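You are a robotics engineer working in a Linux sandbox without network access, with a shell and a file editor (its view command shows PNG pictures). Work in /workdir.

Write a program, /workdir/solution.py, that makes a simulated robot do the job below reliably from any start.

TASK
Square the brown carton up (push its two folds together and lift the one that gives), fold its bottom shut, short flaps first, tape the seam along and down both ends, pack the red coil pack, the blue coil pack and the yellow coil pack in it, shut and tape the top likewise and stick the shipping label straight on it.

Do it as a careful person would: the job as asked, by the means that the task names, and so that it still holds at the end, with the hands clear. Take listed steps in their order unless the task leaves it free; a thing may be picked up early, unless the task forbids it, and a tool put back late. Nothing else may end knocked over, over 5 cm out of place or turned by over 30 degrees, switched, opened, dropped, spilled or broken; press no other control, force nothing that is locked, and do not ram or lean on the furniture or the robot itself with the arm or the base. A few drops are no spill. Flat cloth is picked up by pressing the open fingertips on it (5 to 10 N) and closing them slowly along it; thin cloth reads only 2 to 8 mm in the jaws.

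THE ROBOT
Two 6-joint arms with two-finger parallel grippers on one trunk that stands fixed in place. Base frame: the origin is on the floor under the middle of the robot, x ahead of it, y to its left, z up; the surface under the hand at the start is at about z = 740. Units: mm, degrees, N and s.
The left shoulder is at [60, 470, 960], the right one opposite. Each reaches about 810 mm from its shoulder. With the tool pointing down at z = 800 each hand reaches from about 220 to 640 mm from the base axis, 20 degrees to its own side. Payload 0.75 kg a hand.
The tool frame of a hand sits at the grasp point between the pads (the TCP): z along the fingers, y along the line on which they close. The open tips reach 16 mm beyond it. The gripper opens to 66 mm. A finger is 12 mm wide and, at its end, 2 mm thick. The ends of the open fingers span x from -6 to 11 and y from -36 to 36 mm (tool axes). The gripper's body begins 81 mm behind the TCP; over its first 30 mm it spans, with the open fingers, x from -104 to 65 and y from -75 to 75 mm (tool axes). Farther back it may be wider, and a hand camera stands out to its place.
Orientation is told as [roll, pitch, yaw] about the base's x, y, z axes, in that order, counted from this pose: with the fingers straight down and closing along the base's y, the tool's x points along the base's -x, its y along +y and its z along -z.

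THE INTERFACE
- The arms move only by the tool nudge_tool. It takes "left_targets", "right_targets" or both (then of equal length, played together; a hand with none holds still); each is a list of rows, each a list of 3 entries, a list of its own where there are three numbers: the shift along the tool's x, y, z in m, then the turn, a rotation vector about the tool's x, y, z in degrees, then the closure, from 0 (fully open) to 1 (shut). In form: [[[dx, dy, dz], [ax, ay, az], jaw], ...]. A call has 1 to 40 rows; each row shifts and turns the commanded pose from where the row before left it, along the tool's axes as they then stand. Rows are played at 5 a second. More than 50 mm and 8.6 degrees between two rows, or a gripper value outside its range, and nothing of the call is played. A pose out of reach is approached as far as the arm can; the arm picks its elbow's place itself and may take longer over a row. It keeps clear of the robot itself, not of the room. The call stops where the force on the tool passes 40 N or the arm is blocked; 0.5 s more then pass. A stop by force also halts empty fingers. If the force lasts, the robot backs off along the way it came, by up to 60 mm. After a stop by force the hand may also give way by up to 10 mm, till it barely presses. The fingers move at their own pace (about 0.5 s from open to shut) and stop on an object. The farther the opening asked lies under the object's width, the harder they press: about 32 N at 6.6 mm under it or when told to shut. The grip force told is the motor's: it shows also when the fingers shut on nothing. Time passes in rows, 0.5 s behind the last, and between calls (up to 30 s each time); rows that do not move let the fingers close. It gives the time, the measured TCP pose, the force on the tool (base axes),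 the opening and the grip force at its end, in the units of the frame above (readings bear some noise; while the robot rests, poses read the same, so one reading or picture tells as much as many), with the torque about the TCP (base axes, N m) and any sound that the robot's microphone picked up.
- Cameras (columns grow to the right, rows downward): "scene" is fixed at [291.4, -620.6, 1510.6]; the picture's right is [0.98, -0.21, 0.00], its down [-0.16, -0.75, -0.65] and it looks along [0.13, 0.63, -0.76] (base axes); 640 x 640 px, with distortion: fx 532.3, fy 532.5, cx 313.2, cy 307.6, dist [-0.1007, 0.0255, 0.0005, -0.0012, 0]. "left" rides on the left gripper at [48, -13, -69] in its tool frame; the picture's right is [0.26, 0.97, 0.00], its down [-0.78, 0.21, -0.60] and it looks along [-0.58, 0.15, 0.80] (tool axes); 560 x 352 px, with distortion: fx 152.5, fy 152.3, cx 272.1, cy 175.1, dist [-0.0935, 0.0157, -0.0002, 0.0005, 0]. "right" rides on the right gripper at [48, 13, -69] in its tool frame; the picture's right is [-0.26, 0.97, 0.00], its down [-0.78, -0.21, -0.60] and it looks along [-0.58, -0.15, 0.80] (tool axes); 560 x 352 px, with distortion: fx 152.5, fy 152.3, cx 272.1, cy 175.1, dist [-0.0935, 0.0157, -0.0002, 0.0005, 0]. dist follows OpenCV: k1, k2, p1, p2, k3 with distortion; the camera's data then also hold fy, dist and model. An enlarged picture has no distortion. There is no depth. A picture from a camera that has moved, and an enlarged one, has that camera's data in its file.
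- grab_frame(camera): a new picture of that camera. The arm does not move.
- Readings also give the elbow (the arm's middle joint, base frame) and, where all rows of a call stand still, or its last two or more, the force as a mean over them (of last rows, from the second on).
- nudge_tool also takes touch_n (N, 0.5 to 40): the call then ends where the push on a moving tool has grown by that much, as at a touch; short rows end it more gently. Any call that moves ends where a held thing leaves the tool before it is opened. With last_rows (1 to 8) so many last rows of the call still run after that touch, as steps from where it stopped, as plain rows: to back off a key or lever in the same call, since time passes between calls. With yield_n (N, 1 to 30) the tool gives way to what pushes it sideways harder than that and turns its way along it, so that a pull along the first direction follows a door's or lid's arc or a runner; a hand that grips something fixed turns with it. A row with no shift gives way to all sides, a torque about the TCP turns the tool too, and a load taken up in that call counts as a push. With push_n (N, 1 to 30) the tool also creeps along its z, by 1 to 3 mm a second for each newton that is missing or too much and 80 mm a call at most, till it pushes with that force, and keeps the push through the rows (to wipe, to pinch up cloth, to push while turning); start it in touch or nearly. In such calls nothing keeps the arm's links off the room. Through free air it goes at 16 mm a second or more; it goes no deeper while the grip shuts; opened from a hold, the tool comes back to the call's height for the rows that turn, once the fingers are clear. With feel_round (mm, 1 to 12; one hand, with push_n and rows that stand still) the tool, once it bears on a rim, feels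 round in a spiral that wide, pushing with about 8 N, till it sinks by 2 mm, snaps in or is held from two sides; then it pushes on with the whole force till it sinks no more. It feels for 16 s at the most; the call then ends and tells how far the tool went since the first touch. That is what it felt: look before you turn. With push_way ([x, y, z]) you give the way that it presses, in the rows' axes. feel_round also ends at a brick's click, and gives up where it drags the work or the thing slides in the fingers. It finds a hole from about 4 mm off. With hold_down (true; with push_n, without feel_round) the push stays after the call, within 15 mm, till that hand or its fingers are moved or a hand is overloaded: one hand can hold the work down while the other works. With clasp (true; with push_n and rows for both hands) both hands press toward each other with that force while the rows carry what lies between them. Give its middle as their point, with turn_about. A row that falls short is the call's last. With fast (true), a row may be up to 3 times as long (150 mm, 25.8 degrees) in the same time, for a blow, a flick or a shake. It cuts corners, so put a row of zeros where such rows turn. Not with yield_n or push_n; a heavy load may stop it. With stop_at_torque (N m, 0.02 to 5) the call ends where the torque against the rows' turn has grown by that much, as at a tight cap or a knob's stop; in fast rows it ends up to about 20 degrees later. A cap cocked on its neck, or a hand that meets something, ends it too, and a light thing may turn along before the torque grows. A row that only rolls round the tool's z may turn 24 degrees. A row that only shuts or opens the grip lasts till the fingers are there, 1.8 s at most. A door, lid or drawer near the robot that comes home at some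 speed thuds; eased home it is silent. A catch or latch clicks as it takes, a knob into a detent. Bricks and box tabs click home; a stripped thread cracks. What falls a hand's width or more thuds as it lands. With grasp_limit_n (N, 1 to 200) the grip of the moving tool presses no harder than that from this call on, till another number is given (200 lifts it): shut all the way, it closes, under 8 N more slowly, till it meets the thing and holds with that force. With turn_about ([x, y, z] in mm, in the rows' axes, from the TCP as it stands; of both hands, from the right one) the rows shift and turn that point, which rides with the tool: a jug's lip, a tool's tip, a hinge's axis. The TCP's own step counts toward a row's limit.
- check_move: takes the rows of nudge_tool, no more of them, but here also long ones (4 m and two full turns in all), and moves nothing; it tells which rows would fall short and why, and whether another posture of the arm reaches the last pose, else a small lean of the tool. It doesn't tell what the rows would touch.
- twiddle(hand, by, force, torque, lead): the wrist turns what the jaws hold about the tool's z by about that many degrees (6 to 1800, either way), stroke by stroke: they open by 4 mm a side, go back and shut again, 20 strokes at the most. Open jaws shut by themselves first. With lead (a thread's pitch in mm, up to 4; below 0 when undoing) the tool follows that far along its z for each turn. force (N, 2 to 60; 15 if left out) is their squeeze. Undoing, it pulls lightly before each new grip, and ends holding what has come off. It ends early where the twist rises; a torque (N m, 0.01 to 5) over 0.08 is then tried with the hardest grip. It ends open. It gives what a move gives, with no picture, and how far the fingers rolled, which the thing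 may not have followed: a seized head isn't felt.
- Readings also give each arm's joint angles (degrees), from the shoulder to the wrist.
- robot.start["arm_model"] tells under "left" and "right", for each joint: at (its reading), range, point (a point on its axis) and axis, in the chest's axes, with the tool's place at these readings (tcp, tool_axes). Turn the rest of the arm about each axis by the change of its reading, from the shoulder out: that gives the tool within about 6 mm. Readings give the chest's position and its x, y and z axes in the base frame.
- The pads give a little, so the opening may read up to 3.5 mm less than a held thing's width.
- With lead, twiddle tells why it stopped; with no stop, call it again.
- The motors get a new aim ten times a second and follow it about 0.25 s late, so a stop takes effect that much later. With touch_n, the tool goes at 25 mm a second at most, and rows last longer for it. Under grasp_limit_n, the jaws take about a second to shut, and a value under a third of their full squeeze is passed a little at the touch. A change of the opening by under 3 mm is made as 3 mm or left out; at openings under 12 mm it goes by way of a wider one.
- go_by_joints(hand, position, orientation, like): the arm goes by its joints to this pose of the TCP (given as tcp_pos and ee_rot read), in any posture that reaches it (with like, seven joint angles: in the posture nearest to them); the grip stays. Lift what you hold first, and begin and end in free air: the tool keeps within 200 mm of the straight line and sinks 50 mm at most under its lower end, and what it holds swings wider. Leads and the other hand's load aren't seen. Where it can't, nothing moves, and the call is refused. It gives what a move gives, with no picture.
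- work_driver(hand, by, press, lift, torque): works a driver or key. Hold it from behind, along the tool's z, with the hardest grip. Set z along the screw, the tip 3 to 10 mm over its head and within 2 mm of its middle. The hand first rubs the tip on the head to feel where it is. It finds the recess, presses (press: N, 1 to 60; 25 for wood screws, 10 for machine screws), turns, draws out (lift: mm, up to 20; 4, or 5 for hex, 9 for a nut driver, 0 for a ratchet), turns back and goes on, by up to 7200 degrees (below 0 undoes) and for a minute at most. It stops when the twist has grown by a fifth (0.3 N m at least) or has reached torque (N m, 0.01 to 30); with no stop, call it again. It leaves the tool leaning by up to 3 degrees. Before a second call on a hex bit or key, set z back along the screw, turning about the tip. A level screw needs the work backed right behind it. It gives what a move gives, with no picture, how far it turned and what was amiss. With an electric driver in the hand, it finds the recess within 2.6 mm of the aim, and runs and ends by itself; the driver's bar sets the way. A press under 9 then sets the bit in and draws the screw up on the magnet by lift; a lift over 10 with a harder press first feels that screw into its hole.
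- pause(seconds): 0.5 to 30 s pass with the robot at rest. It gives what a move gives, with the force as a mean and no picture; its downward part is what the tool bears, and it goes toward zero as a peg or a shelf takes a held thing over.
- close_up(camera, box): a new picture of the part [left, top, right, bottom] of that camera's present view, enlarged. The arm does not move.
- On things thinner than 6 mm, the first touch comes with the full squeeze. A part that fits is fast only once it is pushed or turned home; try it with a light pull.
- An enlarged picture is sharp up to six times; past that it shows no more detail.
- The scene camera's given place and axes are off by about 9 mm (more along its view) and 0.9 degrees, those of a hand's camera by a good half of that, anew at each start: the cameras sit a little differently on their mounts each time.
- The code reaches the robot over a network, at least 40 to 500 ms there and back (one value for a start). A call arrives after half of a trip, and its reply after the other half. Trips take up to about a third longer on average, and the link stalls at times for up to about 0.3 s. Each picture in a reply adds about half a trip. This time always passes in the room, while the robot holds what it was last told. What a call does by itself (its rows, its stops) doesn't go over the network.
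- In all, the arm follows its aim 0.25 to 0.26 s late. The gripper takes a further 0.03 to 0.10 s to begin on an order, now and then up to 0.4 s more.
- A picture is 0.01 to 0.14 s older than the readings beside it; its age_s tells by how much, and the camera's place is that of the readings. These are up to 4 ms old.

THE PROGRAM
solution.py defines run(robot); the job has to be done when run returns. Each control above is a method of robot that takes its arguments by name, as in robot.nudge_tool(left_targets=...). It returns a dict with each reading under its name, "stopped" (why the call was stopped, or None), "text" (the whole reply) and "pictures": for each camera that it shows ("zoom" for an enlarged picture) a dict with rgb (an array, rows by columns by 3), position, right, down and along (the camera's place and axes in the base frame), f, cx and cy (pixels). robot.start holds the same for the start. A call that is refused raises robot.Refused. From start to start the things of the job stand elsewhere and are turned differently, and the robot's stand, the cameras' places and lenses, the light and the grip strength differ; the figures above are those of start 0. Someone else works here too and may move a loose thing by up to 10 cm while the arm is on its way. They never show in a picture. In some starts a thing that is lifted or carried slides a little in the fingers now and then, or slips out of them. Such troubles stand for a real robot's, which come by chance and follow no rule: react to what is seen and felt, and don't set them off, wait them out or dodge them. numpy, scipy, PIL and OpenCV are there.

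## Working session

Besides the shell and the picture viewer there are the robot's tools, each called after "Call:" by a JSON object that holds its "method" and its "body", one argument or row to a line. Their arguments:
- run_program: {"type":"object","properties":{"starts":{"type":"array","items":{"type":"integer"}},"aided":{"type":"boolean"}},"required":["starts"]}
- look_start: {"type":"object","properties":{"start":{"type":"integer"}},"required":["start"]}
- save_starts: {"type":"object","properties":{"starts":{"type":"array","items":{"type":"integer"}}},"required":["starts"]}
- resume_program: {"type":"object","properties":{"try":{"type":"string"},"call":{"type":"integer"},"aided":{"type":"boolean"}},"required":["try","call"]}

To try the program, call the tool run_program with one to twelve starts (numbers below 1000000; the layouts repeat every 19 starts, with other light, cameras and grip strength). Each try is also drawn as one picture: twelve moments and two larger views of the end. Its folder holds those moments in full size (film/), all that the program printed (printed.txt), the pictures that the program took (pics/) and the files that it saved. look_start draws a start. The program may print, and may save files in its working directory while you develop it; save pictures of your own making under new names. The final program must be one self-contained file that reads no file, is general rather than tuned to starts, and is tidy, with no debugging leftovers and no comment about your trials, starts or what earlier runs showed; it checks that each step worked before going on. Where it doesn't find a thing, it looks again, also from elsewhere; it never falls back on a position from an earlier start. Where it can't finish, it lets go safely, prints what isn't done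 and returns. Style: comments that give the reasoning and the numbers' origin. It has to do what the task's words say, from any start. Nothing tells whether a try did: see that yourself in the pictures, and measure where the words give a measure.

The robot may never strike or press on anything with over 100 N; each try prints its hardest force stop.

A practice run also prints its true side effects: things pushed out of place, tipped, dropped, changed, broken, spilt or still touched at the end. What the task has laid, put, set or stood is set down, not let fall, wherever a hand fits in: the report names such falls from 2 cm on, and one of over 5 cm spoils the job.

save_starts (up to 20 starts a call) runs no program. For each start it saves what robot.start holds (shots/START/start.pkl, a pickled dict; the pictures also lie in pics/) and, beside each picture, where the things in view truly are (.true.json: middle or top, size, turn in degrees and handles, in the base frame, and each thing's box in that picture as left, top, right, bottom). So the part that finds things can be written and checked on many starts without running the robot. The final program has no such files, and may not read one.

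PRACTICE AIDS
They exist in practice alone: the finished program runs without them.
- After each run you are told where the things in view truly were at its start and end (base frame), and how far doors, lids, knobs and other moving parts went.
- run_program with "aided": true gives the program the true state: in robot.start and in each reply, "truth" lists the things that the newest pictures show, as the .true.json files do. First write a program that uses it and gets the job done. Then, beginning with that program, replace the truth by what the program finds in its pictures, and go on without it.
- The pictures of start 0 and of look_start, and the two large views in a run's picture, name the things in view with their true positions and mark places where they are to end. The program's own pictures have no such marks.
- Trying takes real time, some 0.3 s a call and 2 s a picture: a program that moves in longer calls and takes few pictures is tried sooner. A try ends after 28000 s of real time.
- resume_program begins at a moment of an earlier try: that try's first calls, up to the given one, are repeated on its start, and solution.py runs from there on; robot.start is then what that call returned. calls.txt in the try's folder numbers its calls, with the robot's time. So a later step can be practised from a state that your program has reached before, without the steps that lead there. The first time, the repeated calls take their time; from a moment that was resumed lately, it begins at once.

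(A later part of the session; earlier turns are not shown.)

```bash
cd /workdir; cat parts/70_poses.py
```

```text
# ---------------------------------------------------------------- the hands' poses for each step

TIP_EDGE = vec(-6, 0, 16)


def edge_pose(point, way, lean, opening=OPEN, down=-Z):
    """A leaning hand with the leading edge of its fingertips at `point`."""
    R = leaning(way, lean, down)
    return Pose(point - R @ TIP_EDGE, R, opening)


def both(pose_of, *states):
    """Paths of both hands through pose_of(hand, *state)."""
    return {hand: [pose_of(hand, *state) for state in states] for hand in HANDS}


OVERBENT = 136                                 # the walls spring back by 46 degrees, and do not bend farther than this


def pushing_run(hand, point, way, length):
    """Shut fingers that come down beside a point of the flat carton's rim and push it along `way`. They lean
    away from the shoulder as far as reach demands; past 15 degrees they would ride up on what is ahead of them."""
    out = at_height(point - SHOULDER[hand], 0)
    lean = min(np.interp(np.linalg.norm(out), [430, 700], [0, 40]), 15 if unit(out) @ way > 0.3 else 40)
    R = leaning(unit(out), lean)
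    tip = at_height(point, TABLE + 8.5 * sin(lean)) - way * (2 + 8.5 * abs(R[:, 0] @ way))
    return {hand: [tip_pose(tip + way * far + Z * up, R, 0) for far, up in ((-12, 60), (-12, 0), (length + 4, 0), (length - 10, 0), (length - 10, 60))]}


def fold_stop(carton, gap=0, up=0, lean=16):
    """The left fingertips on the table against the carton's left fold. The push has to run through the
    hinges, 4 mm above the table: at a lean of 16 degrees the 17 mm wide tips touch at that height."""
    fold = at_height(carton.point(-LENGTH / 2 - WIDTH / 2 * cos(carton.wall) - gap, 0, 0), TABLE + 17 * sin(lean) + up)
    return edge_pose(fold, carton.along, lean)


def fold_lifter(carton, wall, gap=0, up=0):
    """The right fingertips at the right fold, which gives: it swings up about the lower wall's right
    hinge. The fingers right themselves as it rises, so that their edge stays in the groove between the boards."""
    hinge = at_height(carton.point(LENGTH / 2 - WIDTH / 2 * cos(carton.wall), 0, 0), TABLE + BOARD)
    fold = hinge + (carton.along * cos(wall) + Z * sin(wall)) * (WIDTH + gap) + Z * up
    return edge_pose(fold, -carton.along, np.interp(wall, [20, 70, 85, 140], [33, 8, 0, -25]))


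def squaring_runs(carton):
    walls = np.linspace(carton.wall, OVERBENT, 8)
    return [{'left': [fold_stop(carton, 12, 60), fold_stop(carton), fold_stop(carton, lean=30)],
             'right': [fold_lifter(carton, carton.wall, 12, 60), *(fold_lifter(carton, wall) for wall in walls)]}]


def opened(carton, wall=90):
    """The lying carton with its end walls at another angle and its lower wall where it was."""
    centre = carton.point(WIDTH / 2 * (cos(wall) - cos(carton.wall)), 0, 0)
    return replace(carton, x=centre[0], y=centre[1], wall=wall)


# A quarter turn of the carton about its length, clasped between the ends of the fingers, which alone
# grip well. `hold` and `camera` are (across, up) from its middle before the turn; they are chosen so that
# the hands stay high and their rails and cameras clear of the table before and after.
Tumble = namedtuple('Tumble', 'hold camera turn')
BOTTOM_UP, BACK_DOWN, TOP_UP = Tumble((-5, 42), (0, -1), -90), Tumble((40, 10), (-1, 0), 90), Tumble((36, 38), (-1, 0), 90)


def clasp(hand, tumble, centre, yaw, part=0, gap=0):
    R = about(2, yaw) @ about(0, tumble.turn * part)
    camera = R @ vec(0, *tumble.camera)
    point = centre + R @ vec(SIDE[hand] * (END + gap), *tumble.hold) - camera * 8.5
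    return edge_pose(point, -SIDE[hand] * R[:, 0], 83, 56, camera)


def clasp_runs(carton, tumble, part):
    """Coming to the carton before the turn (part 0), or leaving it after (part 1)."""
    return both(clasp, *((tumble, carton.centre + Z * up, carton.yaw, part, gap) for up, gap in ((65, 22), (0, 14), (0, 0))),
                (tumble, at_height(carton.centre, 915), carton.yaw, 0.5))


def tumbling_run(before, tumble, after):
    coming, leaving = clasp_runs(before, tumble, 0), clasp_runs(after, tumble, 1)
    return {hand: coming[hand] + leaving[hand][::-1] for hand in HANDS}


def squeeze(hand, carton, gap=0, up=0):
    """Open fingers on an end wall, to slide and turn the standing carton. The right hand leans outward as
    far as the flaps' height demands; the left one has farther to reach, and leans more for that."""
    point = carton.point(SIDE[hand] * (END + gap), 0, 15 + up)
    if hand == 'left':
        lean = np.interp(np.linalg.norm((point - SHOULDER[hand])[:2]), [650, 720], [38, 55])
    else:
        lean = np.interp(min(carton.flaps), [0, 30, 90], [35, 20, 12])
    return edge_pose(point, -SIDE[hand] * carton.along, lean)


def squeeze_runs(carton):
    return both(squeeze, (carton, 22, 70), (carton, 14), (carton,))


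def sleeve_clasp(hand, carton, gap=0, up=0):
    """The fingers' ends side by side on an end wall of the standing carton, so that they set that wall's direction."""
    outward = SIDE[hand] * heading(carton.yaw + carton.wall - 90)
    return edge_pose(carton.point(SIDE[hand] * LENGTH / 2, 0, 20 + up) + outward * (BOARD + gap), -outward, 83, OPEN)


def short_flap(hand, carton, angle, gap=0):
    """Two fingertips, so that the walls do not shear, on a short flap bent by `angle`. At a lean of 44
    degrees the rails pass beyond the long flaps' ends, and the two hands' brackets clear each other."""
    out = SIDE[hand] * carton.along
    way, face = Z * cos(angle) - out * sin(angle), out * cos(angle) + Z * sin(angle)
    tip = (carton.point(SIDE[hand] * (END - BOARD / 2), 0, SHORT_HINGE) + way * np.interp(angle, [0, 50, 90, 120], [62, 60, 45, 36])
           + face * (BOARD / 2 + gap + 8.5 * abs(cos(angle + 44))))
    return tip_pose(tip, leaning(-out, 44), 46)


def wedge(carton, up, opening=OPEN):
    """The right hand upright over the gap between the short flaps; opened, it holds both of them down."""
    return Pose(carton.point(0, -5, LONG_HINGE + 16 + up), tool_frame(-Z, -carton.across), opening)


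def long_flap(hand, carton, angle, back=0, opening=0):
    """A hand pinching the corner of a long flap on its own side: the left the far flap, the right the near one."""
    side = SIDE[hand]
    way = Z * cos(angle) + side * carton.across * sin(angle)
    R = leaning(-side * carton.along, 55, -way)
    return Pose(carton.point(side * 100, -side * (WIDTH + BOARD) / 2, LONG_HINGE) + way * 63 - R[:, 2] * back, R, opening)


# At CREASED degrees the finger under a long flap all but touches the end wall. Held there, the flaps
# spring back to about 45, and leave the short ones at about 85.
CREASED, LOOSE = 77, (85, 85, 45, 45)


def folding_runs(carton):
    return [both(short_flap, (carton, 0, 45), (carton, 60), (carton, 120)), {'right': [wedge(carton, 90), wedge(carton, -18)]},
            both(long_flap, (carton, 0, 60, 50), (carton, 0), (carton, 40), (carton, CREASED))]


def sleeve_runs(carton):
    return [*folding_runs(carton), both(sleeve_clasp, (carton, 22, 50), (carton,))]


def flap_holder(carton, up):
    """The open left fingers on both long flaps, at the end that the tape reaches last."""
    return tip_pose(carton.point(-80, -2, TOP + 8.5 + up), leaning(heading(carton.yaw - 8), 53), OPEN)


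def carton_holder(carton, up):
    """The shut left fingers on the far flap, beside the tape's way."""
    return edge_pose(carton.point(-80, 55, TOP + 2.5 + up), heading(carton.yaw - 52), 58, 0)


def gun_pick(gun, up=0, opening=None):
    """The upright hand over the lying gun's handle, its camera toward the nose."""
    return Pose(gun.centre + gun.axes @ (GUN_HOLD + Z * (12 + up)), tool_frame(-Z, gun.axes[:, 0]), opening)


def gun_raised(gun, angle, up=0, tilt=0):
    """The hand that has raised the gun by `angle` about its nose's lower edge, and then by `up`; it may tilt nose up."""
    tip = gun.centre + gun.axes @ (GUN_HOLD + GUN_NOSE - about(1, angle) @ GUN_NOSE + Z * (up - 4))
    return tip_pose(tip, gun_pick(gun).R @ about(1, tilt))


def roller_at(carton, held, way, up, lean):
    """The hand that has the roller's axle `way` mm along the seam from the carton's middle, toward its
    left end, and `up` above its top. The gun points down at lean 0; below 0 its handle leads."""
    nose = -Z * cos(lean) - carton.along * sin(lean)
    R = columns(nose, np.cross(-carton.across, nose), -carton.across) @ held.R.T
    return Pose(carton.point(-way, 0, TOP + up) - R @ (held.p + held.R @ ROLLER), R)


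ON_WALL, ON_TOP = END + ROLLER_RADIUS, ROLLER_RADIUS + 2
STEEP = -60                                    # the lean at which the roller, not the blade, meets the far end
TAIL = -43                                     # the roller goes this far down the ends, for tails as on the card


def taping_runs(carton):
    held = gun_in_hand(GUN_SWING)
    roller = ((-ON_WALL - 22, TAIL + 10, 3), (-ON_WALL, TAIL, 3), (-ON_WALL, ON_TOP, -3), (-50, ON_TOP, -18), (85, ON_TOP, -40),
              (ON_WALL, ON_TOP, STEEP), (ON_WALL, TAIL, STEEP), (ON_WALL + 35, TAIL, -36))
    return [{'left': [flap_holder(carton, 85), flap_holder(carton, 0)], 'right': [roller_at(carton, held, *r) for r in roller]},
            {'left': [carton_holder(carton, 40), carton_holder(carton, 0)]}]


def gun_cargo(held):
    return cargo_balls(GUN.body.placed(held.p, held.R))


def pack_grip(centre, axes, up=0, opening=None, hold=PACK_HOLD):
    along, height, lean = hold
    return tip_pose(centre + axes @ vec(along, 0, height) + Z * up, axes @ leaning(X, lean), opening)


def pack_slot(carton, slot):
    """Centre and axes of a pack as it touches the carton's floor in slot -1, 0 or 1. In the outer slots
    it is rolled by 23 degrees, which keeps the hand's rail off the short flap."""
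    axes = about(2, carton.yaw + 90) @ about(0, -23 * slot) @ about(1, 5)
    rest = np.abs(axes[2]) @ PACK_SIZE / 2
    return carton.point(65 * slot, 10, BOARD / 2 - SHORT_HINGE + rest), axes


SLOTS = dict(zip(COLOURS, (0, 1, -1)))


def picking_run(hand, pack, hold=PACK_HOLD):
    return {hand: [pack_grip(pack.centre, pack.axes, up, OPEN, hold) for up in (70, 25, 0)]}


def packing_runs(carton):
    return [{'right': [pack_grip(*pack_slot(carton, slot), up, OPEN) for up in (170, 60, 0)]} for slot in SLOTS.values()]


def label_grip(label, along, up, pitch, opening):
    """Fingers above and below a label, their tips `along` it from its middle."""
    way = label.axes[:, 0]
    return tip_pose(label.centre + way * along + Z * up, tool_frame(way * cos(pitch) - Z * sin(pitch), leftward(way)), opening)


def peeling_run(label):
    """Up to the label's overhanging end, and with it up and back."""
    return [label_grip(label, along, up, 25, opening)
            for along, up, opening in ((-95, 25, 30), (-70, 0, 30), (-42, -2, 30), (-47, 15, 0), (-55, 40, 0), (-70, 75, 0), (-90, 130, 0))]


def label_place(carton):
    """The card shows the label in the middle of one long flap, its length along the seam."""
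    x, y, z = carton.point(0, -LABEL_WIDTH / 2 + 1, TOP)
    return Thing(LABEL_SHEET, LABEL_SHEET, z, x, y, carton.yaw + 180)


def label_wiper(label, along, up, opening):
    way = label.axes[:, 0]
    return edge_pose(label.centre + way * along + Z * up, way, 30, opening)


def labelling_runs(carton):
    label = label_place(carton)
    return [{'right': [label_grip(label, along, up, 40, 0) for along, up in ((-3, 130), (-41, 4), (-90, 7))]},
            {'right': [label_wiper(label, 45, 40, 54), label_wiper(label, -48, 0, 54)]}]


def cargo_balls(shape, spacing=40):
    points = shape.samples(spacing)
    return np.c_[points, np.full(len(points), spacing * 0.45)]


def swept_by(run, cargo=()):
    """Balls that cover the hands, and what they carry, in all the poses of a run."""
    return np.vstack([np.c_[pose.p + balls[:, :3] @ pose.R.T, balls[:, 3]] for hand, poses in run.items() for pose in poses
                      for balls in (hand_balls(hand, poses[-1].opening or 20), *(b for h, b in cargo if h == hand))])


# ------------------------------------------------------------------- where the carton should stand

FACING = range(-100, -79, 5)                   # the carton's yaws with a long wall toward the robot
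ENOUGH = 22                                    # degrees or mm to spare, beyond which more is no better
HERE, NO_BALLS = np.zeros((1, 3)), np.zeros((0, 4))


def room_for(room, runs, places, cargo=(), but=('carton',)):
    """What is to spare, in degrees of the joints and mm from other things, when the runs
    ({hand: poses}) are shifted by each of the places."""
    spare = np.full(len(places), float(ENOUGH))
    for run in runs:
        for hand, poses in run.items():
            p, R = stacked(poses)
            spare = np.minimum(spare, room_along(hand, places[:, None] + p, R)[1].max(0))
    hopeful = spare > -15
    for run in runs:
        balls = swept_by(run, cargo)
        apart = room.above_table(places[hopeful, None] + balls[:, :3], but) - balls[:, 3]
        spare[hopeful] = np.minimum(spare[hopeful], apart.min(1) + 5 - room.caution)
    return spare


def room_for_carton(room, carton, places, avoid=NO_BALLS):
    """Likewise for the carton itself: clear of other things and of the balls to avoid, and on the table but for a corner's tip."""
    shape = carton.shape()
    corners = [carton.point(s * END, n * (TOP if carton.lying else WIDTH / 2 + BOARD), 0) for s in (-1, 1) for n in (-1, 1)]
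    inside = -on_grid(room.from_table, places[:, None] + corners).max(1)
    apart = np.minimum(room.above_table(places[:, None] + shape.samples(45), ('carton',)).min(1) - 15,
                       (shape.distance(avoid[:, :3] - places[:, None]) - avoid[:, 3]).min(1, initial=ENOUGH))
    return np.minimum(apart - room.caution, 14 + np.where(inside > 0, 0.6, 0.3) * inside)


def stands(room, carton, yaws, runs_for, cargo=()):
    """Places for the carton on a 10 mm grid, as (what is to spare for runs_for(carton), carton).
    A standing carton is later turned on the spot, and then has to clear the robot's platform."""
    places = vec(*itertools.product(range(270, 500, 10), range(-360, 30, 10), [0]))
    found = []
    for yaw in yaws:
        origin = carton.moved(0, 0, yaw)
        spare = room_for_carton(room, origin, places)
        if not carton.lying:
            spare = np.minimum(spare, PLATFORM.distance(places + Z * TABLE) - math.hypot(END, WIDTH / 2 + BOARD))
        usable = spare > -10
        spare = np.minimum(spare[usable], room_for(room, runs_for(origin), places[usable], cargo))
        found += [(s, carton.moved(x, y, yaw)) for s, (x, y, _) in zip(spare, places[usable])]
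    return found


def landings(room, before, tumble, after, runs_for):
    """Stands for the carton after a tumble. The arms cannot change posture on the way, so one has to suit both its ends."""
    def lack(carton):
        return max(12 - min(room_along(hand, *stacked(poses))[1].max() for hand, poses in tumbling_run(before, tumble, carton).items()), 0)

    found = stands(room, after, (-90, -80), lambda carton: [clasp_runs(carton, tumble, 1), *runs_for(carton)])
    return [(spare - 0.7 * lack(carton), carton) for spare, carton in found if spare > -10]


def best_stand(candidates, near, weight=0.03):
    """The roomiest stand; each mm of way from `near` counts as `weight` against it, each degree as twice that."""
    def merit(candidate):
        spare, carton = candidate
        return spare - weight * (math.hypot(carton.x - near.x, carton.y - near.y) + 2 * abs(carton.yaw - near.yaw))

    if not candidates:
        raise Trouble('the table has no room for the carton')
    return max(candidates, key=merit)[1]


def best_push(room, carton, runs_for):
    """The first of the pushes on its rim that best win the flat carton room for runs_for(carton).
    Returns what will be to spare after them all, the first one's run, and the carton after that.

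    Friction is spread over a radius of about 110 mm, so a push that passes the middle at `lever`
    turns the carton by lever / (110^2 + lever^2) radians a mm. A degree counts as 2.5 mm.
    """
    rim = [(carton.point(side * (LENGTH + WIDTH + BOARD) / 2, at, 0), -side * carton.along) for side in (-1, 1) for at in (-95, 0, 95)]
    rim += [(carton.point(at, side * (LONG_HINGE + FLAP), 0), -side * carton.across) for side in (-1, 1) for at in (-150, -80, 0, 80, 150)]
    pushes, effects = [], []
    for point, way in rim:
        spare, hand = max((room_for(room, [pushing_run(hand, point, way, 40)], HERE)[0], hand) for hand in HANDS)
        if spare > 3:
            lever = np.cross(point - carton.centre, way)[2]
            pushes.append((hand, point, way))
            effects.append(vec(*way[:2] * 110 ** 2, math.degrees(lever)) / (110 ** 2 + lever ** 2))
    now, worth = vec(carton.x, carton.y, carton.yaw), vec(1, 1, 2.5)
    places = vec(*itertools.product(range(-120, 121, 10), range(-120, 121, 10), [0]))
    plans = []
    for yaw in (carton.yaw, *FACING) if pushes else ():
        origin = replace(carton, yaw=yaw)
        spares = np.minimum(room_for(room, runs_for(origin), places), room_for_carton(room, origin, places) + 8)
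        for place, spare in zip(places + Z * (yaw - carton.yaw), spares):
            # Some places cannot be reached, as the platform or the feeder bars a side. A tenth of the pushes' length counts as a miss, too.
            lengths, miss = nnls(np.vstack([(effects * worth).T, np.full(len(pushes), 0.1)]), np.r_[place * worth, 0])
            plans.append((spare - 0.6 * miss, spare, lengths))
    _, spare, lengths = max(plans, key=lambda plan: plan[0], default=(0, 0, np.zeros(0)))
    for most, i in itertools.product((70, 30), np.argsort(-lengths)[:3]):
        length = min(lengths[i], most)
        run, after = pushing_run(*pushes[i], length), carton.moved(*now + effects[i] * length)
        if length > 6 and room_for(room, [run], HERE)[0] > -5 and room_for_carton(room, after, HERE)[0] > 3:
            return spare, run, after
    return spare, None, carton


def best_slide(room, carton, yaws, runs_for, cargo, avoid):
    """The best way, by slides along the carton's length and turns on the spot, to a stand at one of the
    yaws where runs_for(carton) has room. Returns what is to spare there, and the stops on the way.

    It is a shortest path through a lattice of places and yaws. A mm counts as 0.03 against the room won,
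    a degree as twice that, and both as far more where there is less than 5 to spare.
    """
    places = vec(carton.x % 10, carton.y % 10, 0) + vec(*itertools.product(range(280, 510, 10), range(-330, 60, 10), [0]))
    origins = [carton.moved(0, 0, yaw) for yaw in range(-115, -14, 5)]
    gaps, count = places - places[:, None], len(places)
    tolls, slides, spare = [], [], np.full((len(origins), count), -1e3)
    for i, origin in enumerate(origins):
        passing = np.minimum(room_for_carton(room, origin, places), room_for(room, [both(squeeze, (origin,))], places))
        tolls.append(0.03 + 0.005 * np.maximum(5 - passing, 0) ** 2)
        lengths = np.abs(gaps @ origin.along)
        slides.append(sparse.csr_matrix((np.abs(gaps @ origin.across) < 2) * (lengths < 125) * (0.8 + lengths * (tolls[i] + tolls[i][:, None]) / 2)))
        if origin.yaw in yaws:
            spare[i] = np.min([room_for_carton(room, origin, places, avoid), room_for(room, [squeeze_runs(origin)], places) + 8,
                               room_for(room, runs_for(origin), places, cargo)], 0)
    start = np.argmin([abs(origin.yaw - carton.yaw) for origin in origins]) * count + np.linalg.norm(places - carton.centre, axis=1).argmin()
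    turns = sparse.diags(10 * np.ravel(tolls)[count:], count)
    costs, before = dijkstra(sparse.block_diag(slides) + turns, directed=False, indices=start, return_predecessors=True)
    path = [np.argmax(spare.ravel() - costs)]
    while path[0] != start:
        path.insert(0, before[path[0]])
    stops = [list(leg)[-1][1] for _, leg in itertools.groupby(itertools.pairwise(path), lambda step: abs(step[1] - step[0]) == count)]
    return spare.flat[path[-1]], [carton.moved(*places[node % count, :2], origins[node // count].yaw) for node in stops or path]


def gun_berth(room, gun, carton):
    """Where to slide the gun so that its handle is out of the hands' way: swung toward the robot
    about the roll. That carries the weight, and the gun is raised about its nose, so both stay well on the table.
    The flat carton can always be pushed along its length, but not always across."""
    hub = GUN_HUB.centres[0]
    feet, margins = vec(hub, ROLLER + X * ROLLER_RADIUS, GUN_HOLD + GUN_NOSE), vec(70, 20, 20)
    others = ('gun', 'carton')
    found = []
    # Past a yaw of -47 degrees, the hand's bracket comes so near the arm's own foot that the robot holds back.
    for turn, x, y in itertools.product(np.linspace(0, min(50, -47 - gun.yaw), 6), range(-60, 61, 15), range(-100, 1, 10)):
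        roll = gun.centre + gun.axes @ hub + vec(x, y, 0)
        berth = gun.moved(*(roll - about(2, gun.yaw + turn) @ hub)[:2], gun.yaw + turn)
        points = berth.bulk().samples(40)
        inside = -on_grid(room.from_table, berth.centre + feet @ berth.axes.T)
        spare = min(room.above_table(points, others).min() - 30, *inside - margins,
                    room_for(room, [{'right': [gun_pick(berth, opening=OPEN)]}], HERE, but=others)[0] - 4)
        if spare > -15:
            squaring = room_for(room.supposing('gun', berth), squaring_runs(carton), np.outer(range(-80, 81, 10), carton.along)).max()
            aside = min(carton.shape().distance(points).min(), 150)
            found.append((min(spare + 10, squaring, 16) + 0.1 * aside - 0.02 * (turn + math.hypot(x, y)), berth))
    return max(found, key=lambda entry: entry[0], default=(0, gun))[1]


def best_grip(room, pack, but):
    """The hand and the hold to take a pack with. Where there is room, it is the right hand and the hold that suits the carton."""
    def merit(grip):
        hand, hold = grip
        return min(room_for(room, [picking_run(hand, pack, hold)], HERE, but=but)[0], 2) - (hand == 'left') - 6 * (hold is not PACK_HOLD)

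    return max(itertools.product(HANDS, (PACK_HOLD, *ODD_HOLDS)), key=merit)


def relay_spot(room):
    """The roomiest place on the table where both hands reach a pack, and what is to spare there."""
    places = vec(*itertools.product(range(260, 480, 10), range(-120, 100, 10), [0]))
    found = []
    for yaw in range(-45, 16, 15):
        pack = replace(PACK, z=TABLE + PACK_SIZE[2] / 2, yaw=yaw)
        points = places[:, None] + pack.bulk().samples(27)
        spare = np.min([room.above_table(points).min(1) - 20, -on_grid(room.from_table, points).max(1) - 10,
                        room_for(room, [picking_run(hand, pack) for hand in HANDS], places, but=())], 0)
        found.append((spare.max(), pack.moved(*places[spare.argmax(), :2], yaw)))
    return max(found, key=lambda entry: entry[0])
```

```bash
cd /workdir; cat parts/75_roller.py; cat src/rig.py | head -150; ls runs/117_start5033 | head -30
```

```text
# ------------------------------------------------------------------------------- laying tape

PLAY = 6                                       # degrees that the gun twists in the jaws when its roller is pushed
TWIST_PER_MM = 4.8                             # ... and by which that pries them open


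class Roller:
    """Steers the held gun by its roller. Places are `way` along the seam and `up` from the carton's top.

    Tape sticks only where the roller presses, and is heard to rip off the roll every 19 mm. The force that it
    takes depends on the arm's friction, so on each wall it is raised until a rip is heard. Round the
    corners the roller goes without force; it would jump them and tear the tape.
    """

    def __init__(self, body, carton, hold, width):
        self.body, self.arm, self.carton, self.hold = body, body.right, carton, hold
        self.axes = columns(-carton.along, carton.across, Z)
        self.width, self.twisting = width, 1
        self.bias = np.zeros(3)

    @property
    def twist(self):
        return self.twisting * np.clip((self.arm.width - self.width) * TWIST_PER_MM, 0, PLAY)

    def held(self, twist):
        return gun_in_hand(*self.hold, twist)

    def axle(self, twist):
        held = self.held(twist)
        return held.p + held.R @ ROLLER

    def pose(self, way, up, lean, twist=0):
        return shifted(roller_at(self.carton, self.held(twist), way, up, lean), self.axes @ self.bias)

    def go(self, way, up, lean, push=(0, 0), twist=0, trim=0, **pace):
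        """Move, pushing (onward, down). Along the axes in `trim`, what the roller lacks is added to later moves.
        Returns what was heard."""
        before = len(self.body.heard)
        self.arm.push = (self.axes @ vec(push[0], 0, -push[1]), self.axle(0))
        self.body.go('right', self.pose(way, up, lean, twist), step=4, **pace)
        tool = self.arm.pose
        self.lack = (self.carton.point(-way, 0, TOP + up) - tool.p - tool.R @ self.axle(self.twist)) @ self.axes
        self.bias += 0.7 * self.lack * trim
        return self.body.heard[before:]

    def press(self, way, up, lean, forces, twist=None):
        """Raise the push on a wall till a rip is heard. Returns the force."""
        for force in forces:
            if 'rip' in self.go(way, up, lean, (force, 0), twist or self.twist, Y + Z, settle=3):
                break
        return force

    def climb(self):
        """Start the tape on the right end, and bring the roller up onto the top."""
        for gap in (18, 6):
            self.go(-ON_WALL - gap, TAIL, 3, trim=Y + Z)
        force = self.press(-ON_WALL, TAIL, 3, range(3, 12, 2), PLAY)
        for up in (-29, -10):
            force = self.press(-ON_WALL, up, 3, (min(force + 1, 10), min(force + 3, 11)), PLAY) - 1
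        self.go(-ON_WALL - 2, -8, 0, settle=3)
        self.go(-ON_WALL + 2, ON_TOP, -3, trim=Y)
        self.go(-END + 8, ON_TOP + 3, -8, trim=X + Y)
        self.go(-END + 13, ON_TOP, -8, (0, 2), settle=1)
        self.go(-END + 18, ON_TOP, -9, (1, 6), 2, settle=2)

    def finish(self):
        """Roll on to the left end and down it, the handle leading ever more, then raise the handle till the blade cuts."""
        for way, lean in ((25, -30), (70, -38), (82, -40)):
            self.go(way, ON_TOP, lean, (2, 7), PLAY, X + Y)
        # The top's last rip comes 19 mm before its end, and tells better than the readings how far the roller is.
        for way in range(88, 113, 4):
            if 'rip' in self.go(way, ON_TOP, -42, (2, 7), PLAY, Y) and way > 88:
                break
        self.go(way + 3, ON_TOP, -42, (2, 7), PLAY, Y)
        self.go(END - 14, ON_TOP + 2, -55)
        self.twisting = -1
        self.go(ON_WALL - 2, ON_TOP, STEEP)
        self.go(ON_WALL + 6, -6, STEEP, trim=X + Y + Z)
        force = self.press(ON_WALL, -6, STEEP, range(0, -19, -3))
        for up in (-28, TAIL):
            self.go(ON_WALL, up, STEEP, (force - 2, 0), -PLAY, Y)
        for lean in range(-48, -17, 6):
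            if 'snap' in self.go(ON_WALL, TAIL, lean, (force, 0), -PLAY, turn=2, settle=1):
                break
        self.go(ON_WALL + 37, TAIL + 10, -40)


"""dev rig around job.py: logging, truth, checkpoints, dry runs"""
import sys,os,pickle,time,traceback,json,glob; sys.path.insert(0,'/workdir'); sys.path.insert(0,'/workdir/tmp')
import job
from job import *
from show import save,draw,classes
_log=None
def log(*a):
    global _log
    if _log is None: _log=open('log.txt','a')
    print(*a,file=_log,flush=True)
class Spy:
    def __init__(s,robot,n=0):
        s.r=robot; s.n=n; s.T={}; s.start=robot.start; s.Refused=robot.Refused; s.note(robot.start); s.dry=isinstance(robot,Dry)
    def note(s,r):
        s.last=r; s.seen=[]
        for t in r.get('truth') or []: s.T[t['name']]=t; s.seen.append(t['name'])
    def __getattr__(s,name):
        def f(**k):
            s.n+=1; r=getattr(s.r,name)(**k); s.note(r)
            if 'left_ft_force' in r and not s.dry:
                f=[np.linalg.norm(r[h+'_ft_force']) for h in HANDS]
                if max(f)>30: log(f'[{s.n}] force',vec(*f).round(),[x.name+str(x.lineno) for x in traceback.extract_stack() if x.filename.endswith('job.py')][:2])
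            if r.get('stopped') or 'out of reach' in r['text']: log(f'[{s.n}] !!',[l[:230] for l in r['text'].split('\n') if l.startswith('stopped') or 'out of reach' in l])
            odd=[w for l in r['text'].split('\n') if l.startswith('heard:') for w in l[6:].split(',') if w.strip()!='rip']
            if odd: log(f'[{s.n}] heard',odd)
            return r
        return f
class Dry:
    dry=True
    class Refused(Exception): pass
    def __init__(s,start): s.start=start; s.r={k:v for k,v in start.items() if k!='pictures'}; s.r['text']=''; s.rows=0
    def fill(s):
        s.r['stopped']=None
        for h,a in s.body.arms.items():
            c=forward(h,joints_for(h,a.aim,a.errors)); s.r[h+'_tcp_pos']=c.p; s.r[h+'_ft_force']=[0,0,0]; s.r[h+'_ee_rot']=Rotation.from_matrix(c.R@FINGERS_DOWN).as_euler('xyz',degrees=True); s.r[h+'_joint angles']=np.insert(joints_for(h,a.aim,a.errors),2,0); s.r[h+'_gripper_width']=max(a.opening,52 if a.holds in COLOURS else 22)
        return dict(s.r)
    def nudge_tool(s,**k):
        for v in k.values():
            if isinstance(v,list):
                assert 0<len(v)<=40
                for d,a,j in v: assert np.linalg.norm(d)<=.05 and np.linalg.norm(a)<=8.6 and 0<=j<=1
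                n=len(v)
        s.rows+=n; return s.fill()
    def go_by_joints(s,**k): return s.fill()
    def pause(s,**k): return s.fill()
    def grab_frame(s,camera):
        p=dict(s.start['pictures'][camera])
        if camera in HANDS:
            a=s.body.arms[camera]; m=s.body.mounts[camera]; R=a.read.R@m.R; p.update(position=a.read.p+a.read.R@m.p,right=R[:,0],down=R[:,1],along=R[:,2])
        return {'pictures':{camera:p},'text':'','stopped':None}
def begin(robot,state=None):
    if state is None: J=Job(Spy(robot))
    else:
        J,n,T=pickle.load(open(state,'rb')); J.body.robot=Spy(robot,n); J.body.robot.T={**T,**J.body.robot.T}
    if isinstance(robot,Dry): robot.body=J.body
    return J
def checkpoint(J,name):
    s=J.body.robot; J.body.robot=None; pickle.dump((J,s.n,s.T),open(f'state_{name}.pkl','wb')); J.body.robot=s; log('## checkpoint',name,'call',s.n,'t',s.last.get('time'))
def pack_views(views): return [(v.camera,cv2.imencode('.png',v.rgb)[1],v.mount,v.joints,v.lens,v.distortion) for v in views]
def unpack_views(P,casts,errors):
    return [View(c,dict(rgb=cv2.imdecode(im,1),f=K[0,0],fy=K[1,1],cx=K[0,2],cy=K[1,2],dist=d),m,q,casts[c]).place(errors) for c,im,m,q,K,d in P]
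def err(a): return a.pose.p+a.pose.R@FINGERTIP-a.goal.p-a.goal.R@FINGERTIP
def gauge(c,T):
    """truth frame -> the program's frame, from the flat carton"""
    t=T['brown carton']; return (c.centre-75*c.along)*vec(1,1,0),vec(*t['centre'][:2],0),c.yaw-t['yaw']
def true_of(G,t,dyaw=0,key='centre'): return G[0]+about(2,G[2])@(vec(*t[key])-G[1]),t.get('yaw',0)+G[2]+dyaw
def versus(G,thing,t,dyaw=0):
    if thing is None: return 'NONE'
    if t is None: return f'({thing.x:.0f},{thing.y:.0f},{thing.yaw:.0f})'
    p,a=true_of(G,t,dyaw); return str(vec(thing.x-p[0],thing.y-p[1],wrapped(thing.yaw-a,180)))
def truecarton(J):
    """truth in the program's frame: centre, yaw, wall, hinge angles"""
    s=J.body.robot
    if s.dry or not s.T: return ''
    T={n[13:]:s.T[n] for n in s.seen if n.startswith('brown carton')}; G=J.G
    ang=' '.join(''.join(w[0] for w in k.split()[:2]).replace('fb','Fb').replace('ft','Ft')+str(round(t['now'])) for k,t in sorted(T.items(),key=lambda a:a[0].split()[1:2]) if 'now' in t and k not in('back wall','right wall'))
    if 'left wall' in T and 'right wall' in T:
        l,r=(true_of(G,T[k])[0] for k in('left wall','right wall')); return f"true {(l+r)/2} {bearing(r-l):.1f} {ang}"
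    return 'true ? '+ang
def cs(c): return f"({c.x:.1f},{c.y:.1f}) {c.yaw:.1f} w{c.wall:.0f} f{vec(*c.flaps).round().astype(int)}"
def watch(J):
    """log each measurement"""
    def wrap(c,views,room,span=0):
        f,share=_fc(c,views,room,span); J.body.robot.views=views
        log(f'[{J.body.robot.n}] seen',cs(f),f'{share:.2f}','d',(f.centre-c.centre)[:2].round(),truecarton(J))
        pickle.dump(dict(views=pack_views(views),casts=J.body.casts,errors=J.body.errors,expected=c,found=f,room=room,T={n:J.body.robot.T[n] for n in J.body.robot.seen}),open(f'm{J.body.robot.n:03d}.pkl','wb'))
        return f,share
    job.find_carton=wrap
    if J.body.robot.dry:
        job.Body.feel_down=lambda b,p:{h:np.zeros(3) for h in p}
        job.find_held_pack=lambda v,c,e:e; job.find_carton=lambda c,v,r,span=0:(c,1); job.find=lambda t,*a:t
_fc=job.find_carton

def resume(robot,run,name):
    import re
    J=begin(robot,f'/workdir/runs/{run}/state_{name}.pkl')
    if not hasattr(J,'G'): J.G=gauge(J.carton,J.body.robot.T)
    for k in SOUGHT:
        t=J.things[k]; J.things[k]=SOUGHT[k].thing.moved(t.x,t.y,t.yaw)
    watch(J); watch_find(J); return upgrade(J)
def guarded(J,f):
    try: f()
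    except Trouble as e:
        log('TROUBLE',e,[l.strip().split(', ',1)[1] for l in traceback.format_exc().split('\n') if 'job.py' in l])
        if J.body.robot.dry: raise
def feel(J,tag='',hands=HANDS,truth=True):
    s=J.body.robot; F={h:vec(*s.last.get(h+'_ft_force',(0,0,0))).round().astype(int) for h in hands}
    if truth and not s.dry: s.grab_frame(camera='scene')
    log(f'[{s.n}]',tag,*[f'{h[0]} F{F[h]} off{J.body.arms[h].offset.round().astype(int)} w{J.body.arms[h].width:.1f}' for h in hands],truecarton(J) if truth else '')
def trueroller(J,R):
    """true roller (way, across, up), lean, and the carton's shift"""
    s=J.body.robot; s.grab_frame(camera='scene'); g=s.T['red tape gun']; c=true_of(J.G,g)[0]; h=J.G[0]+about(2,J.G[2])@(vec(*g['handles'][0])-J.G[1])
    A=J.body.right.pose.R@R.held(0).R; A=Rotation.align_vectors([unit(c-h),A[:,2]],[unit(vec(93,18,0)),Z],weights=[100,1])[0].as_matrix()
    r=(c+A@ROLLER-R.carton.point(0,0,TOP))@R.axes; t=s.T['brown carton']; m=true_of(J.G,t)[0]+R.carton.across*77
    return f"true {r.round().astype(int)} lean {math.degrees(math.atan2(A[:,0]@R.axes[:,0],-A[2,0])):.0f} carton {((m-R.carton.centre)@R.axes).round().astype(int)}"
def watch_roller(J,truth=True):
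    go=job.Roller.go
    def wrap(R,way,up,lean,push=(0,0),twist=0,trim=0,**k):
        h=go(R,way,up,lean,push,twist,trim,**k); s=J.body.robot
        if s.dry: return ['rip','snap']
        F=vec(*s.last['right_ft_force'])@R.axes
        log(f'[{s.n}] {way:.0f} {up:.0f} {lean} F{push} lack{R.lack.round().astype(int)} tw{R.twist:.1f} b{R.bias.round().astype(int)} f{F.round().astype(int)}',trueroller(J,R) if truth else '',' '.join(h)); return h
    job.Roller.go=wrap
    def held(v):
        x=(72,0) if J.body.robot.dry else _fh(v); log('hold',x); return x
    job.find_held_gun=held
_fh=job.find_held_gun
def viewof(J,path):
    p=json.load(open(path[:-4]+'.json')); p['rgb']=cv2.imread(path)[...,::-1].copy(); return J.body.view(path[:-4].split('_')[-1],p)
def state(run,name): return upgrade(pickle.load(open(f'/workdir/runs/{run}/state_{name}.pkl','rb'))[0])
def watch_find(J):
    def wrap(thing,views,masks,span,turn):
        f=_f(thing,views,masks,span,turn); s=J.body.robot
        name={gun_masks:'red tape gun',label_masks:'shipping label',tray_masks:'grey pack tray'}.get(masks) or getattr(masks,'keywords',{}).get('colour','label')+' coil pack'
        if masks.__class__ is partial and 'colour' not in masks.keywords: name='shipping label'
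        log(f'[{s.n}] find',name,span,None if f is None else f'({f.x:.0f},{f.y:.0f},{f.yaw:.0f})',versus(J.G,f,s.T.get(name),0 if 'gun' in name else 90) if f is not None and name in s.seen else ''); return f
    def held(v,c,e): h=_fp(v,c,e); log(f'[{J.body.robot.n}] hold',c,h if h is None else h.round()); return h
    if not J.body.robot.dry: job.find=wrap; job.find_held_pack=held
_fp=job.find_held_pack
_f=job.find
def watch_steps(J,first=0,last=99):
    """the whole job with a checkpoint before each step"""
    steps=J.steps(); rec=job.__dict__.setdefault('_rec',job.Job.recover)
    def recover(s):
        e=sys.exc_info(); log(f'[{s.body.robot.n}] recover'); rec(s)
    job.Job.recover=recover
    for i,(what,step) in enumerate(steps):
        if not first<=i<=last: continue
        def logged():
            try: step()
calls.txt
film
film.png
log.txt
m070.pkl
m087.pkl
m116.pkl
m136.pkl
m152.pkl
m170.pkl
m206.pkl
m227.pkl
m315.pkl
m338.pkl
m360.pkl
m380.pkl
m429.pkl
m476.pkl
m523.pkl
m542.pkl
m564.pkl
m589.pkl
m595.pkl
m605.pkl
m630.pkl
m636.pkl
m659.pkl
m684.pkl
m704.pkl
m727.pkl
```

```bash
cd /workdir; cat parts/60_motion.py
```

```text
# ------------------------------------------------------------------------------------ moving

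# The joints are springs with friction, so each aim is led by what the joint will lag: its load over its
# stiffness (N m per radian), and its friction (degrees) in the way it last moved. The robot carries
# only 71 % of its own weight by itself, and the shoulder's friction grows with its load.
STIFFNESS = vec(200, 80, 155, 46, 107, 22)
FRICTION = vec(0.13, 0.3, 0.45, 0.2, 0.25, 0.2)
FRICTION_BY_LOAD = vec(0, 0.12, 0, 0, 0, 0)
UNCARRIED = 0.29
ROW_SHIFT, ROW_TURN, ROWS = 48, 8.4, 40        # just under what a row and a call of nudge_tool may hold
CLEAR_FIELD = 10                               # a hand camera sees freely to 20 degrees either side of this angle to the tool's z
NO_FORCE = (np.zeros(3), FINGERTIP)


class Stopped(Trouble):
    """The robot ended a move early."""


class Arm:
    """One arm's aim. Postures are those of a flawless arm, poses true ones; `joints` and `read` are readings.

    `holds` names what it carries, `load` is that thing's (weight, centre in tool axes) and `cargo` its
    balls. `push` is the (force, point in tool axes) with which the arm is to press on the work.
    """

    def __init__(self, hand, reply):
        self.hand = hand
        self.errors = np.zeros(12)
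        self.aim = np.delete(reply[f'{hand}_joint angles'], 2)
        self.lead = np.zeros(6)
        self.opening = OPEN
        self.push, self.pushing = NO_FORCE, np.zeros(3)
        self.command = None
        self.unload()
        self.take(reply)

    def unload(self):
        self.holds, self.load, self.cargo = None, (0, FINGERTIP), np.zeros((0, 4))

    def take(self, reply):
        R = Rotation.from_euler('xyz', reply[f'{self.hand}_ee_rot'], degrees=True).as_matrix() @ FINGERS_DOWN
        self.read = Pose(vec(*reply[f'{self.hand}_tcp_pos']), R)
        self.width, self.force = reply[f'{self.hand}_gripper_width'], np.linalg.norm(reply[f'{self.hand}_ft_force'])
        self.joints = nearest_posture(self.hand, *self.read[:2], np.delete(reply[f'{self.hand}_joint angles'], 2))

    @property
    def goal(self):
        return Pose(*forward(self.hand, self.aim)[:2], self.opening)

    @property
    def pose(self):
        return true_pose(self.hand, self.joints, self.errors)

    @property
    def tip(self):
        pose = self.pose
        return pose.p + pose.R @ FINGERTIP

    @property
    def offset(self):
        """How far the fingertips are from their goal: what they touch is not quite where it was thought."""
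        goal = self.goal
        return self.tip - goal.p - goal.R @ FINGERTIP

    def aim_where_it_is(self):
        self.aim, self.lead = nearest_posture(self.hand, *self.pose[:2], self.joints), np.zeros(6)
        self.push, self.pushing = NO_FORCE, np.zeros(3)

    def balls(self, opening=None):
        return np.vstack([hand_balls(self.hand, self.width if opening is None else opening), self.cargo])

    def aim_at(self, posture):
        """Take a new aim; returns the pose to tell the robot so that the arm gets there."""
        self.lead = np.clip(self.lead + (posture - self.aim) / 0.25, -1, 1)
        self.aim = posture
        chain = forward(self.hand, posture)
        own = own_weight_torques(self.hand, chain)
        extra = (joint_torques(self.hand, chain, chain.p + chain.R @ self.load[1], Z * self.load[0])
                 + joint_torques(self.hand, chain, chain.p + chain.R @ self.push[1], self.pushing))
        lag = self.lead * (FRICTION + FRICTION_BY_LOAD * np.abs(own + extra)) + np.degrees((UNCARRIED * own + extra) / STIFFNESS)
        # A lead past a joint's end would make the robot break the move off.
        told = np.clip(joints_for(self.hand, posture, self.errors) + lag, JOINT_RANGE[0] + 0.5, JOINT_RANGE[1] - 0.5)
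        return Pose(*forward(self.hand, told)[:2], self.opening)


class Body:
    """The robot: its two arms, its cameras and its ears."""

    def __init__(self, robot):
        self.robot = robot
        pictures = robot.start['pictures']
        self.arms = {hand: Arm(hand, robot.start) for hand in HANDS}
        self.left, self.right = self.arms.values()
        self.errors = np.zeros(len(ERROR_SPREAD))
        self.casts = {camera: colour_cast(picture['rgb']) for camera, picture in pictures.items()}
        self.mounts = {}
        for hand, arm in self.arms.items():
            camera = camera_pose(pictures[hand])
            self.mounts[hand] = Pose(arm.read.R.T @ (camera.p - arm.read.p), arm.read.R.T @ camera.R)
        self.room = Room(pictures['scene']['position'])
        self.heard = []
        self.rows_a_call = ROWS

    def adopt(self, errors):
        self.errors = errors
        for hand, arm in self.arms.items():
            arm.errors = errors[ARM_ERRORS[hand]]
            arm.aim_where_it_is()

    def view(self, camera, picture):
        mount, joints = camera_pose(picture), None
        if camera in HANDS:
            pose, mount = mount, self.mounts[camera]
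            R = pose.R @ mount.R.T
            joints = nearest_posture(camera, pose.p - R @ mount.p, R, self.arms[camera].joints)
        return View(camera, picture, mount, joints, self.casts[camera]).place(self.errors)

    def look(self, camera):
        return self.view(camera, self.robot.grab_frame(camera=camera)['pictures'][camera])

    def call(self, control, moving=(), **arguments):
        try:
            reply = getattr(self.robot, control)(**arguments)
        except self.robot.Refused as refusal:
            reply = {'stopped': f'refused: {refusal}'}
        else:
            for arm in self.arms.values():
                arm.take(reply)
            self.heard += [sound.strip() for line in reply['text'].splitlines() if line.startswith('heard:')
                           for sound in line[6:].split(',')]
        if reply['stopped'] or 'out of reach' in reply['text']:
            for arm in moving:
                # The robot now holds the arm where it is, so its command is known but for the joints' friction.
                arm.aim_where_it_is()
                arm.command = arm.aim_at(arm.aim)
            raise Stopped(reply['stopped'] or 'a pose was out of reach')

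    def pause(self, seconds):
        self.call('pause', seconds=seconds)

    def swing(self, arm, posture):
        """Go by the joints. This alone passes a straight wrist, and it makes the commanded pose known."""
        told = arm.aim_at(posture)
        self.call('go_by_joints', [arm], hand=arm.hand, position=told.p.tolist(),
                  orientation=Rotation.from_matrix(told.R @ FINGERS_DOWN).as_euler('xyz', degrees=True).tolist(),
                  like=np.insert(joints_for(arm.hand, posture, arm.errors), 2, 0).tolist())
        arm.command = told

    def play(self, tracks):
        """Take the arms through equally long lists of (posture, opening), a row or more for each."""
        for arm in tracks:
            if arm.command is None:
                self.swing(arm, arm.aim)
        rows = {arm: [] for arm in tracks}
        count = len(next(iter(tracks.values())))
        for i, entries in enumerate(zip(*tracks.values())):
            told = {}
            for arm, (posture, arm.opening) in zip(tracks, entries):
                # A change of push is spread over the first five rows.
                arm.pushing = arm.pushing + (arm.push[0] - arm.pushing) / max(min(count, 5) - i, 1)
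                told[arm] = arm.aim_at(posture)
            parts = max(rows_between(arm.command, pose, ROW_SHIFT, ROW_TURN) for arm, pose in told.items())
            for arm, pose in told.items():
                steps = [between(arm.command, pose, t) for t in np.linspace(0, 1, parts + 1)]
                rows[arm] += [[(a.R.T @ (b.p - a.p) / 1000).tolist(), turn_of(a.R.T @ b.R).tolist(), 1 - arm.opening / OPEN]
                              for a, b in zip(steps, steps[1:])]
                arm.command = pose
        for first in range(0, len(rows[arm]), self.rows_a_call):
            self.call('nudge_tool', tracks, **{f'{arm.hand}_targets': rows[arm][first:first + self.rows_a_call] for arm in tracks})

    def move(self, paths, step=25, turn=5.5, settle=0):
        """Straight moves of one or both hands through lists of poses, by `step` mm and `turn` degrees a row."""
        arms = [self.arms[hand] for hand in paths]
        tracks = {arm: [(arm.aim, arm.opening)] for arm in arms}
        previous = [arm.goal for arm in arms]
        for poses in zip(*paths.values()):
            parts = max(rows_between(a, b, step, turn) for a, b in zip(previous, poses))
            for track, arm, a, b in zip(tracks.values(), arms, previous, poses):
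                opening = track[-1][1] if b.opening is None else float(b.opening)
                for t in np.linspace(0, 1, parts + 1)[1:]:
                    posture = nearest_posture(arm.hand, *between(a, b, t)[:2], track[-1][0])
                    beyond = np.abs(np.clip(posture, *JOINT_RANGE + arm.errors[:6]) - posture).max()
                    if np.abs(posture - track[-1][0]).max() > 70 or posture[2] < ELBOW_OFFSET + 8 or beyond > 1:
                        raise Trouble(f'the {arm.hand} arm cannot follow its path')
                    track.append((posture, opening))
            previous = poses
        self.play({arm: track[1:] + track[-1:] * settle for arm, track in tracks.items()})

    def go(self, hand, *poses, **pace):
        self.move({hand: poses}, **pace)

    def shift(self, hand, by, **pace):
        self.go(hand, shifted(self.arms[hand].goal, by), **pace)

    def grip(self, hand, opening):
        """Open or shut the fingers; with their delay they need four rows. Returns the width they reach."""
        self.go(hand, self.arms[hand].goal._replace(opening=opening), settle=3)
        return self.arms[hand].width

    def feel_down(self, poses):
        """Lower hands through their poses, 2 mm at a time, till something stops them. Returns how far from the poses that was."""
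        found = {}
        for up in range(3, -12, -2):
            heights = {hand: self.arms[hand].tip[2] for hand in poses if hand not in found}
            self.move({hand: [shifted(poses[hand], Z * up)] for hand in heights}, settle=1)
            for hand, height in heights.items():
                arm = self.arms[hand]
                if height - arm.tip[2] < 0.7 and arm.offset[2] > 1.8:
                    found[hand] = Z * (up + arm.offset[2])
            if len(found) == len(poses):
                return found
        raise Trouble('the fingers do not find the table')

    def press_together(self, yaw, force, lift=0):
        """Have the hands press toward each other along a carton at this yaw, and upward, from their next move on."""
        for hand, arm in self.arms.items():
            arm.push = (-SIDE[hand] * heading(yaw) * force + Z * lift, FINGERTIP)

    def relax(self):
        """Have both hands stop pressing with their next move."""
        self.left.push = self.right.push = NO_FORCE

    def distance_for(self, hand, but=()):
        """Distance from the room and from the other arm, as a function of points."""
        other = self.arms[OTHER[hand]]
        centres, radii = arm_balls(other.hand, other.aim, other.balls())

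        def distance(points):
            apart = np.sqrt(np.maximum((points ** 2).sum(-1)[..., None] - 2 * points @ centres.T + (centres ** 2).sum(1), 0))
            return np.minimum(self.room.distance(points, but), (apart - radii).min(-1))
        return distance

    def travel(self, hand, posture, opening=None):
        """A free move, round whatever is in the way; what is carried tilts by some 25 degrees at most.
        The fingers take their opening on the way."""
        arm = self.arms[hand]
        opening = arm.opening if opening is None else float(opening)
        route = find_route(hand, arm.aim, posture, arm.balls(max(opening, arm.width)), self.distance_for(hand),
                           0.45 if arm.holds else 2)
        track = []
        for a, b in zip(route, route[1:]):
            postures = np.linspace(a, b, int(np.abs((b - a) * vec(1.3, 1.3, 1.3, 1, 1, 1)).sum() / 11) + 2)
            if a[4] * b[4] < 0:
                enter, leave = np.clip((np.sign(a[4]) * vec(20, -20) - a[4]) / (b[4] - a[4]), 0, 1)
                track += [(q, opening) for q in np.linspace(a, a + (b - a) * enter, int(len(postures) * enter) + 2)]
                self.play({arm: track})
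                self.swing(arm, a + (b - a) * leave)
                track, postures = [], np.linspace(arm.aim, b, int(len(postures) * (1 - leave)) + 2)
            track += [(q, opening) for q in postures[1:]]
        self.play({arm: track + track[-1:]})

    def back_off(self, hand):
        """Let go of a flap or a handle, and draw the hand out of the work. What it carries is lifted straight up."""
        arm = self.arms[hand]
        for again in range(3):
            points, radii = arm_balls(hand, arm.aim, arm.balls())
            if (self.distance_for(hand)(points) - radii).min() > CLEARANCE:
                break
            if not arm.holds and not again:
                self.grip(hand, min(arm.width + 24, OPEN))
                self.shift(hand, Z * 10 - arm.goal.R[:, 2] * 45, step=10)
            self.shift(hand, Z * (45 if again else 70), step=15)
        arm.command = None

    def approach(self, hand, poses):
        """Travel to the first of the poses, in the posture that suits all of them."""
        arm = self.arms[hand]
        postures, room = room_along(hand, *stacked(poses), arm.errors[:6])
        best = np.argmax(np.minimum(room, 15) + np.minimum(room, 8) - np.abs(postures[:, 0] - arm.aim).sum(1) / 60)
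        if room[best] < -20:
            raise Trouble(f'the {hand} arm does not reach the work')
        self.travel(hand, postures[best, 0], poses[0].opening)

    def viewpoints(self, hand, target, distance, slants):
        """Postures, clear of everything, from which the hand's camera sees the target past the fingers;
        `slants` are degrees from straight down. Also the cameras' bearings."""
        grid = vec(*itertools.product(range(0, 360, 20), slants, range(0, 360, 30)))
        R = about(2, grid[:, 0]) @ about(1, grid[:, 1]) @ about(2, grid[:, 2]) @ FINGERS_DOWN
        camera = target - R[..., 2] * distance
        R = R @ about(1, CLEAR_FIELD)
        postures = inverse(hand, camera - R @ self.mounts[hand].p, R).reshape(-1, 6)
        bearings = np.tile(grid[:, 0], 2)
        usable = (room_in_joints(postures) > 8) & (np.abs(postures[:, 4]) > 25)
        postures, bearings = postures[usable], bearings[usable]
        points, radii = arm_balls(hand, postures, self.arms[hand].balls(OPEN))
        clear = (self.distance_for(hand)(points) - radii).min(1) > CLEARANCE + 5
        return postures[clear], bearings[clear]

    def look_at(self, hand, shape, distance, slants, side=None, past=Boxes()):
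        """A picture of the shape from a handy viewpoint that shows most of it `past` another, if may be from the bearing `side`."""
        points = shape.samples(60)
        for slants in (slants, range(0, 70, 11)):
            postures, bearings = self.viewpoints(hand, points.mean(0), distance, slants)
            if len(postures):
                break
        else:
            raise Trouble(f'the {hand} camera has no place to look from')
        tool = forward(hand, postures)
        rays = unit(points - (tool.p + tool.R @ self.mounts[hand].p)[:, None])
        seen = rays @ tool.R
        shown = np.abs(np.degrees(np.arctan2(-seen[..., 0], seen[..., 2])) - CLEAR_FIELD) < 20
        shown &= past.miss(np.tile(points, (len(rays), 1)), rays.reshape(-1, 3)).reshape(shown.shape) > 30
        effort = np.abs(postures - self.arms[hand].aim).sum(1) / 10 - 100 * shown.mean(1)
        if side is not None:
            effort += np.abs(wrapped(bearings - side))
        self.travel(hand, postures[effort.argmin()])
        return self.look(hand)


def rows_between(a, b, step, turn):
    return max(1, math.ceil(max(np.linalg.norm(b.p - a.p) / step, np.linalg.norm(turn_of(a.R.T @ b.R)) / turn) - 1e-6))


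def stacked(poses):
    return np.array([pose.p for pose in poses]), np.array([pose.R for pose in poses])
```

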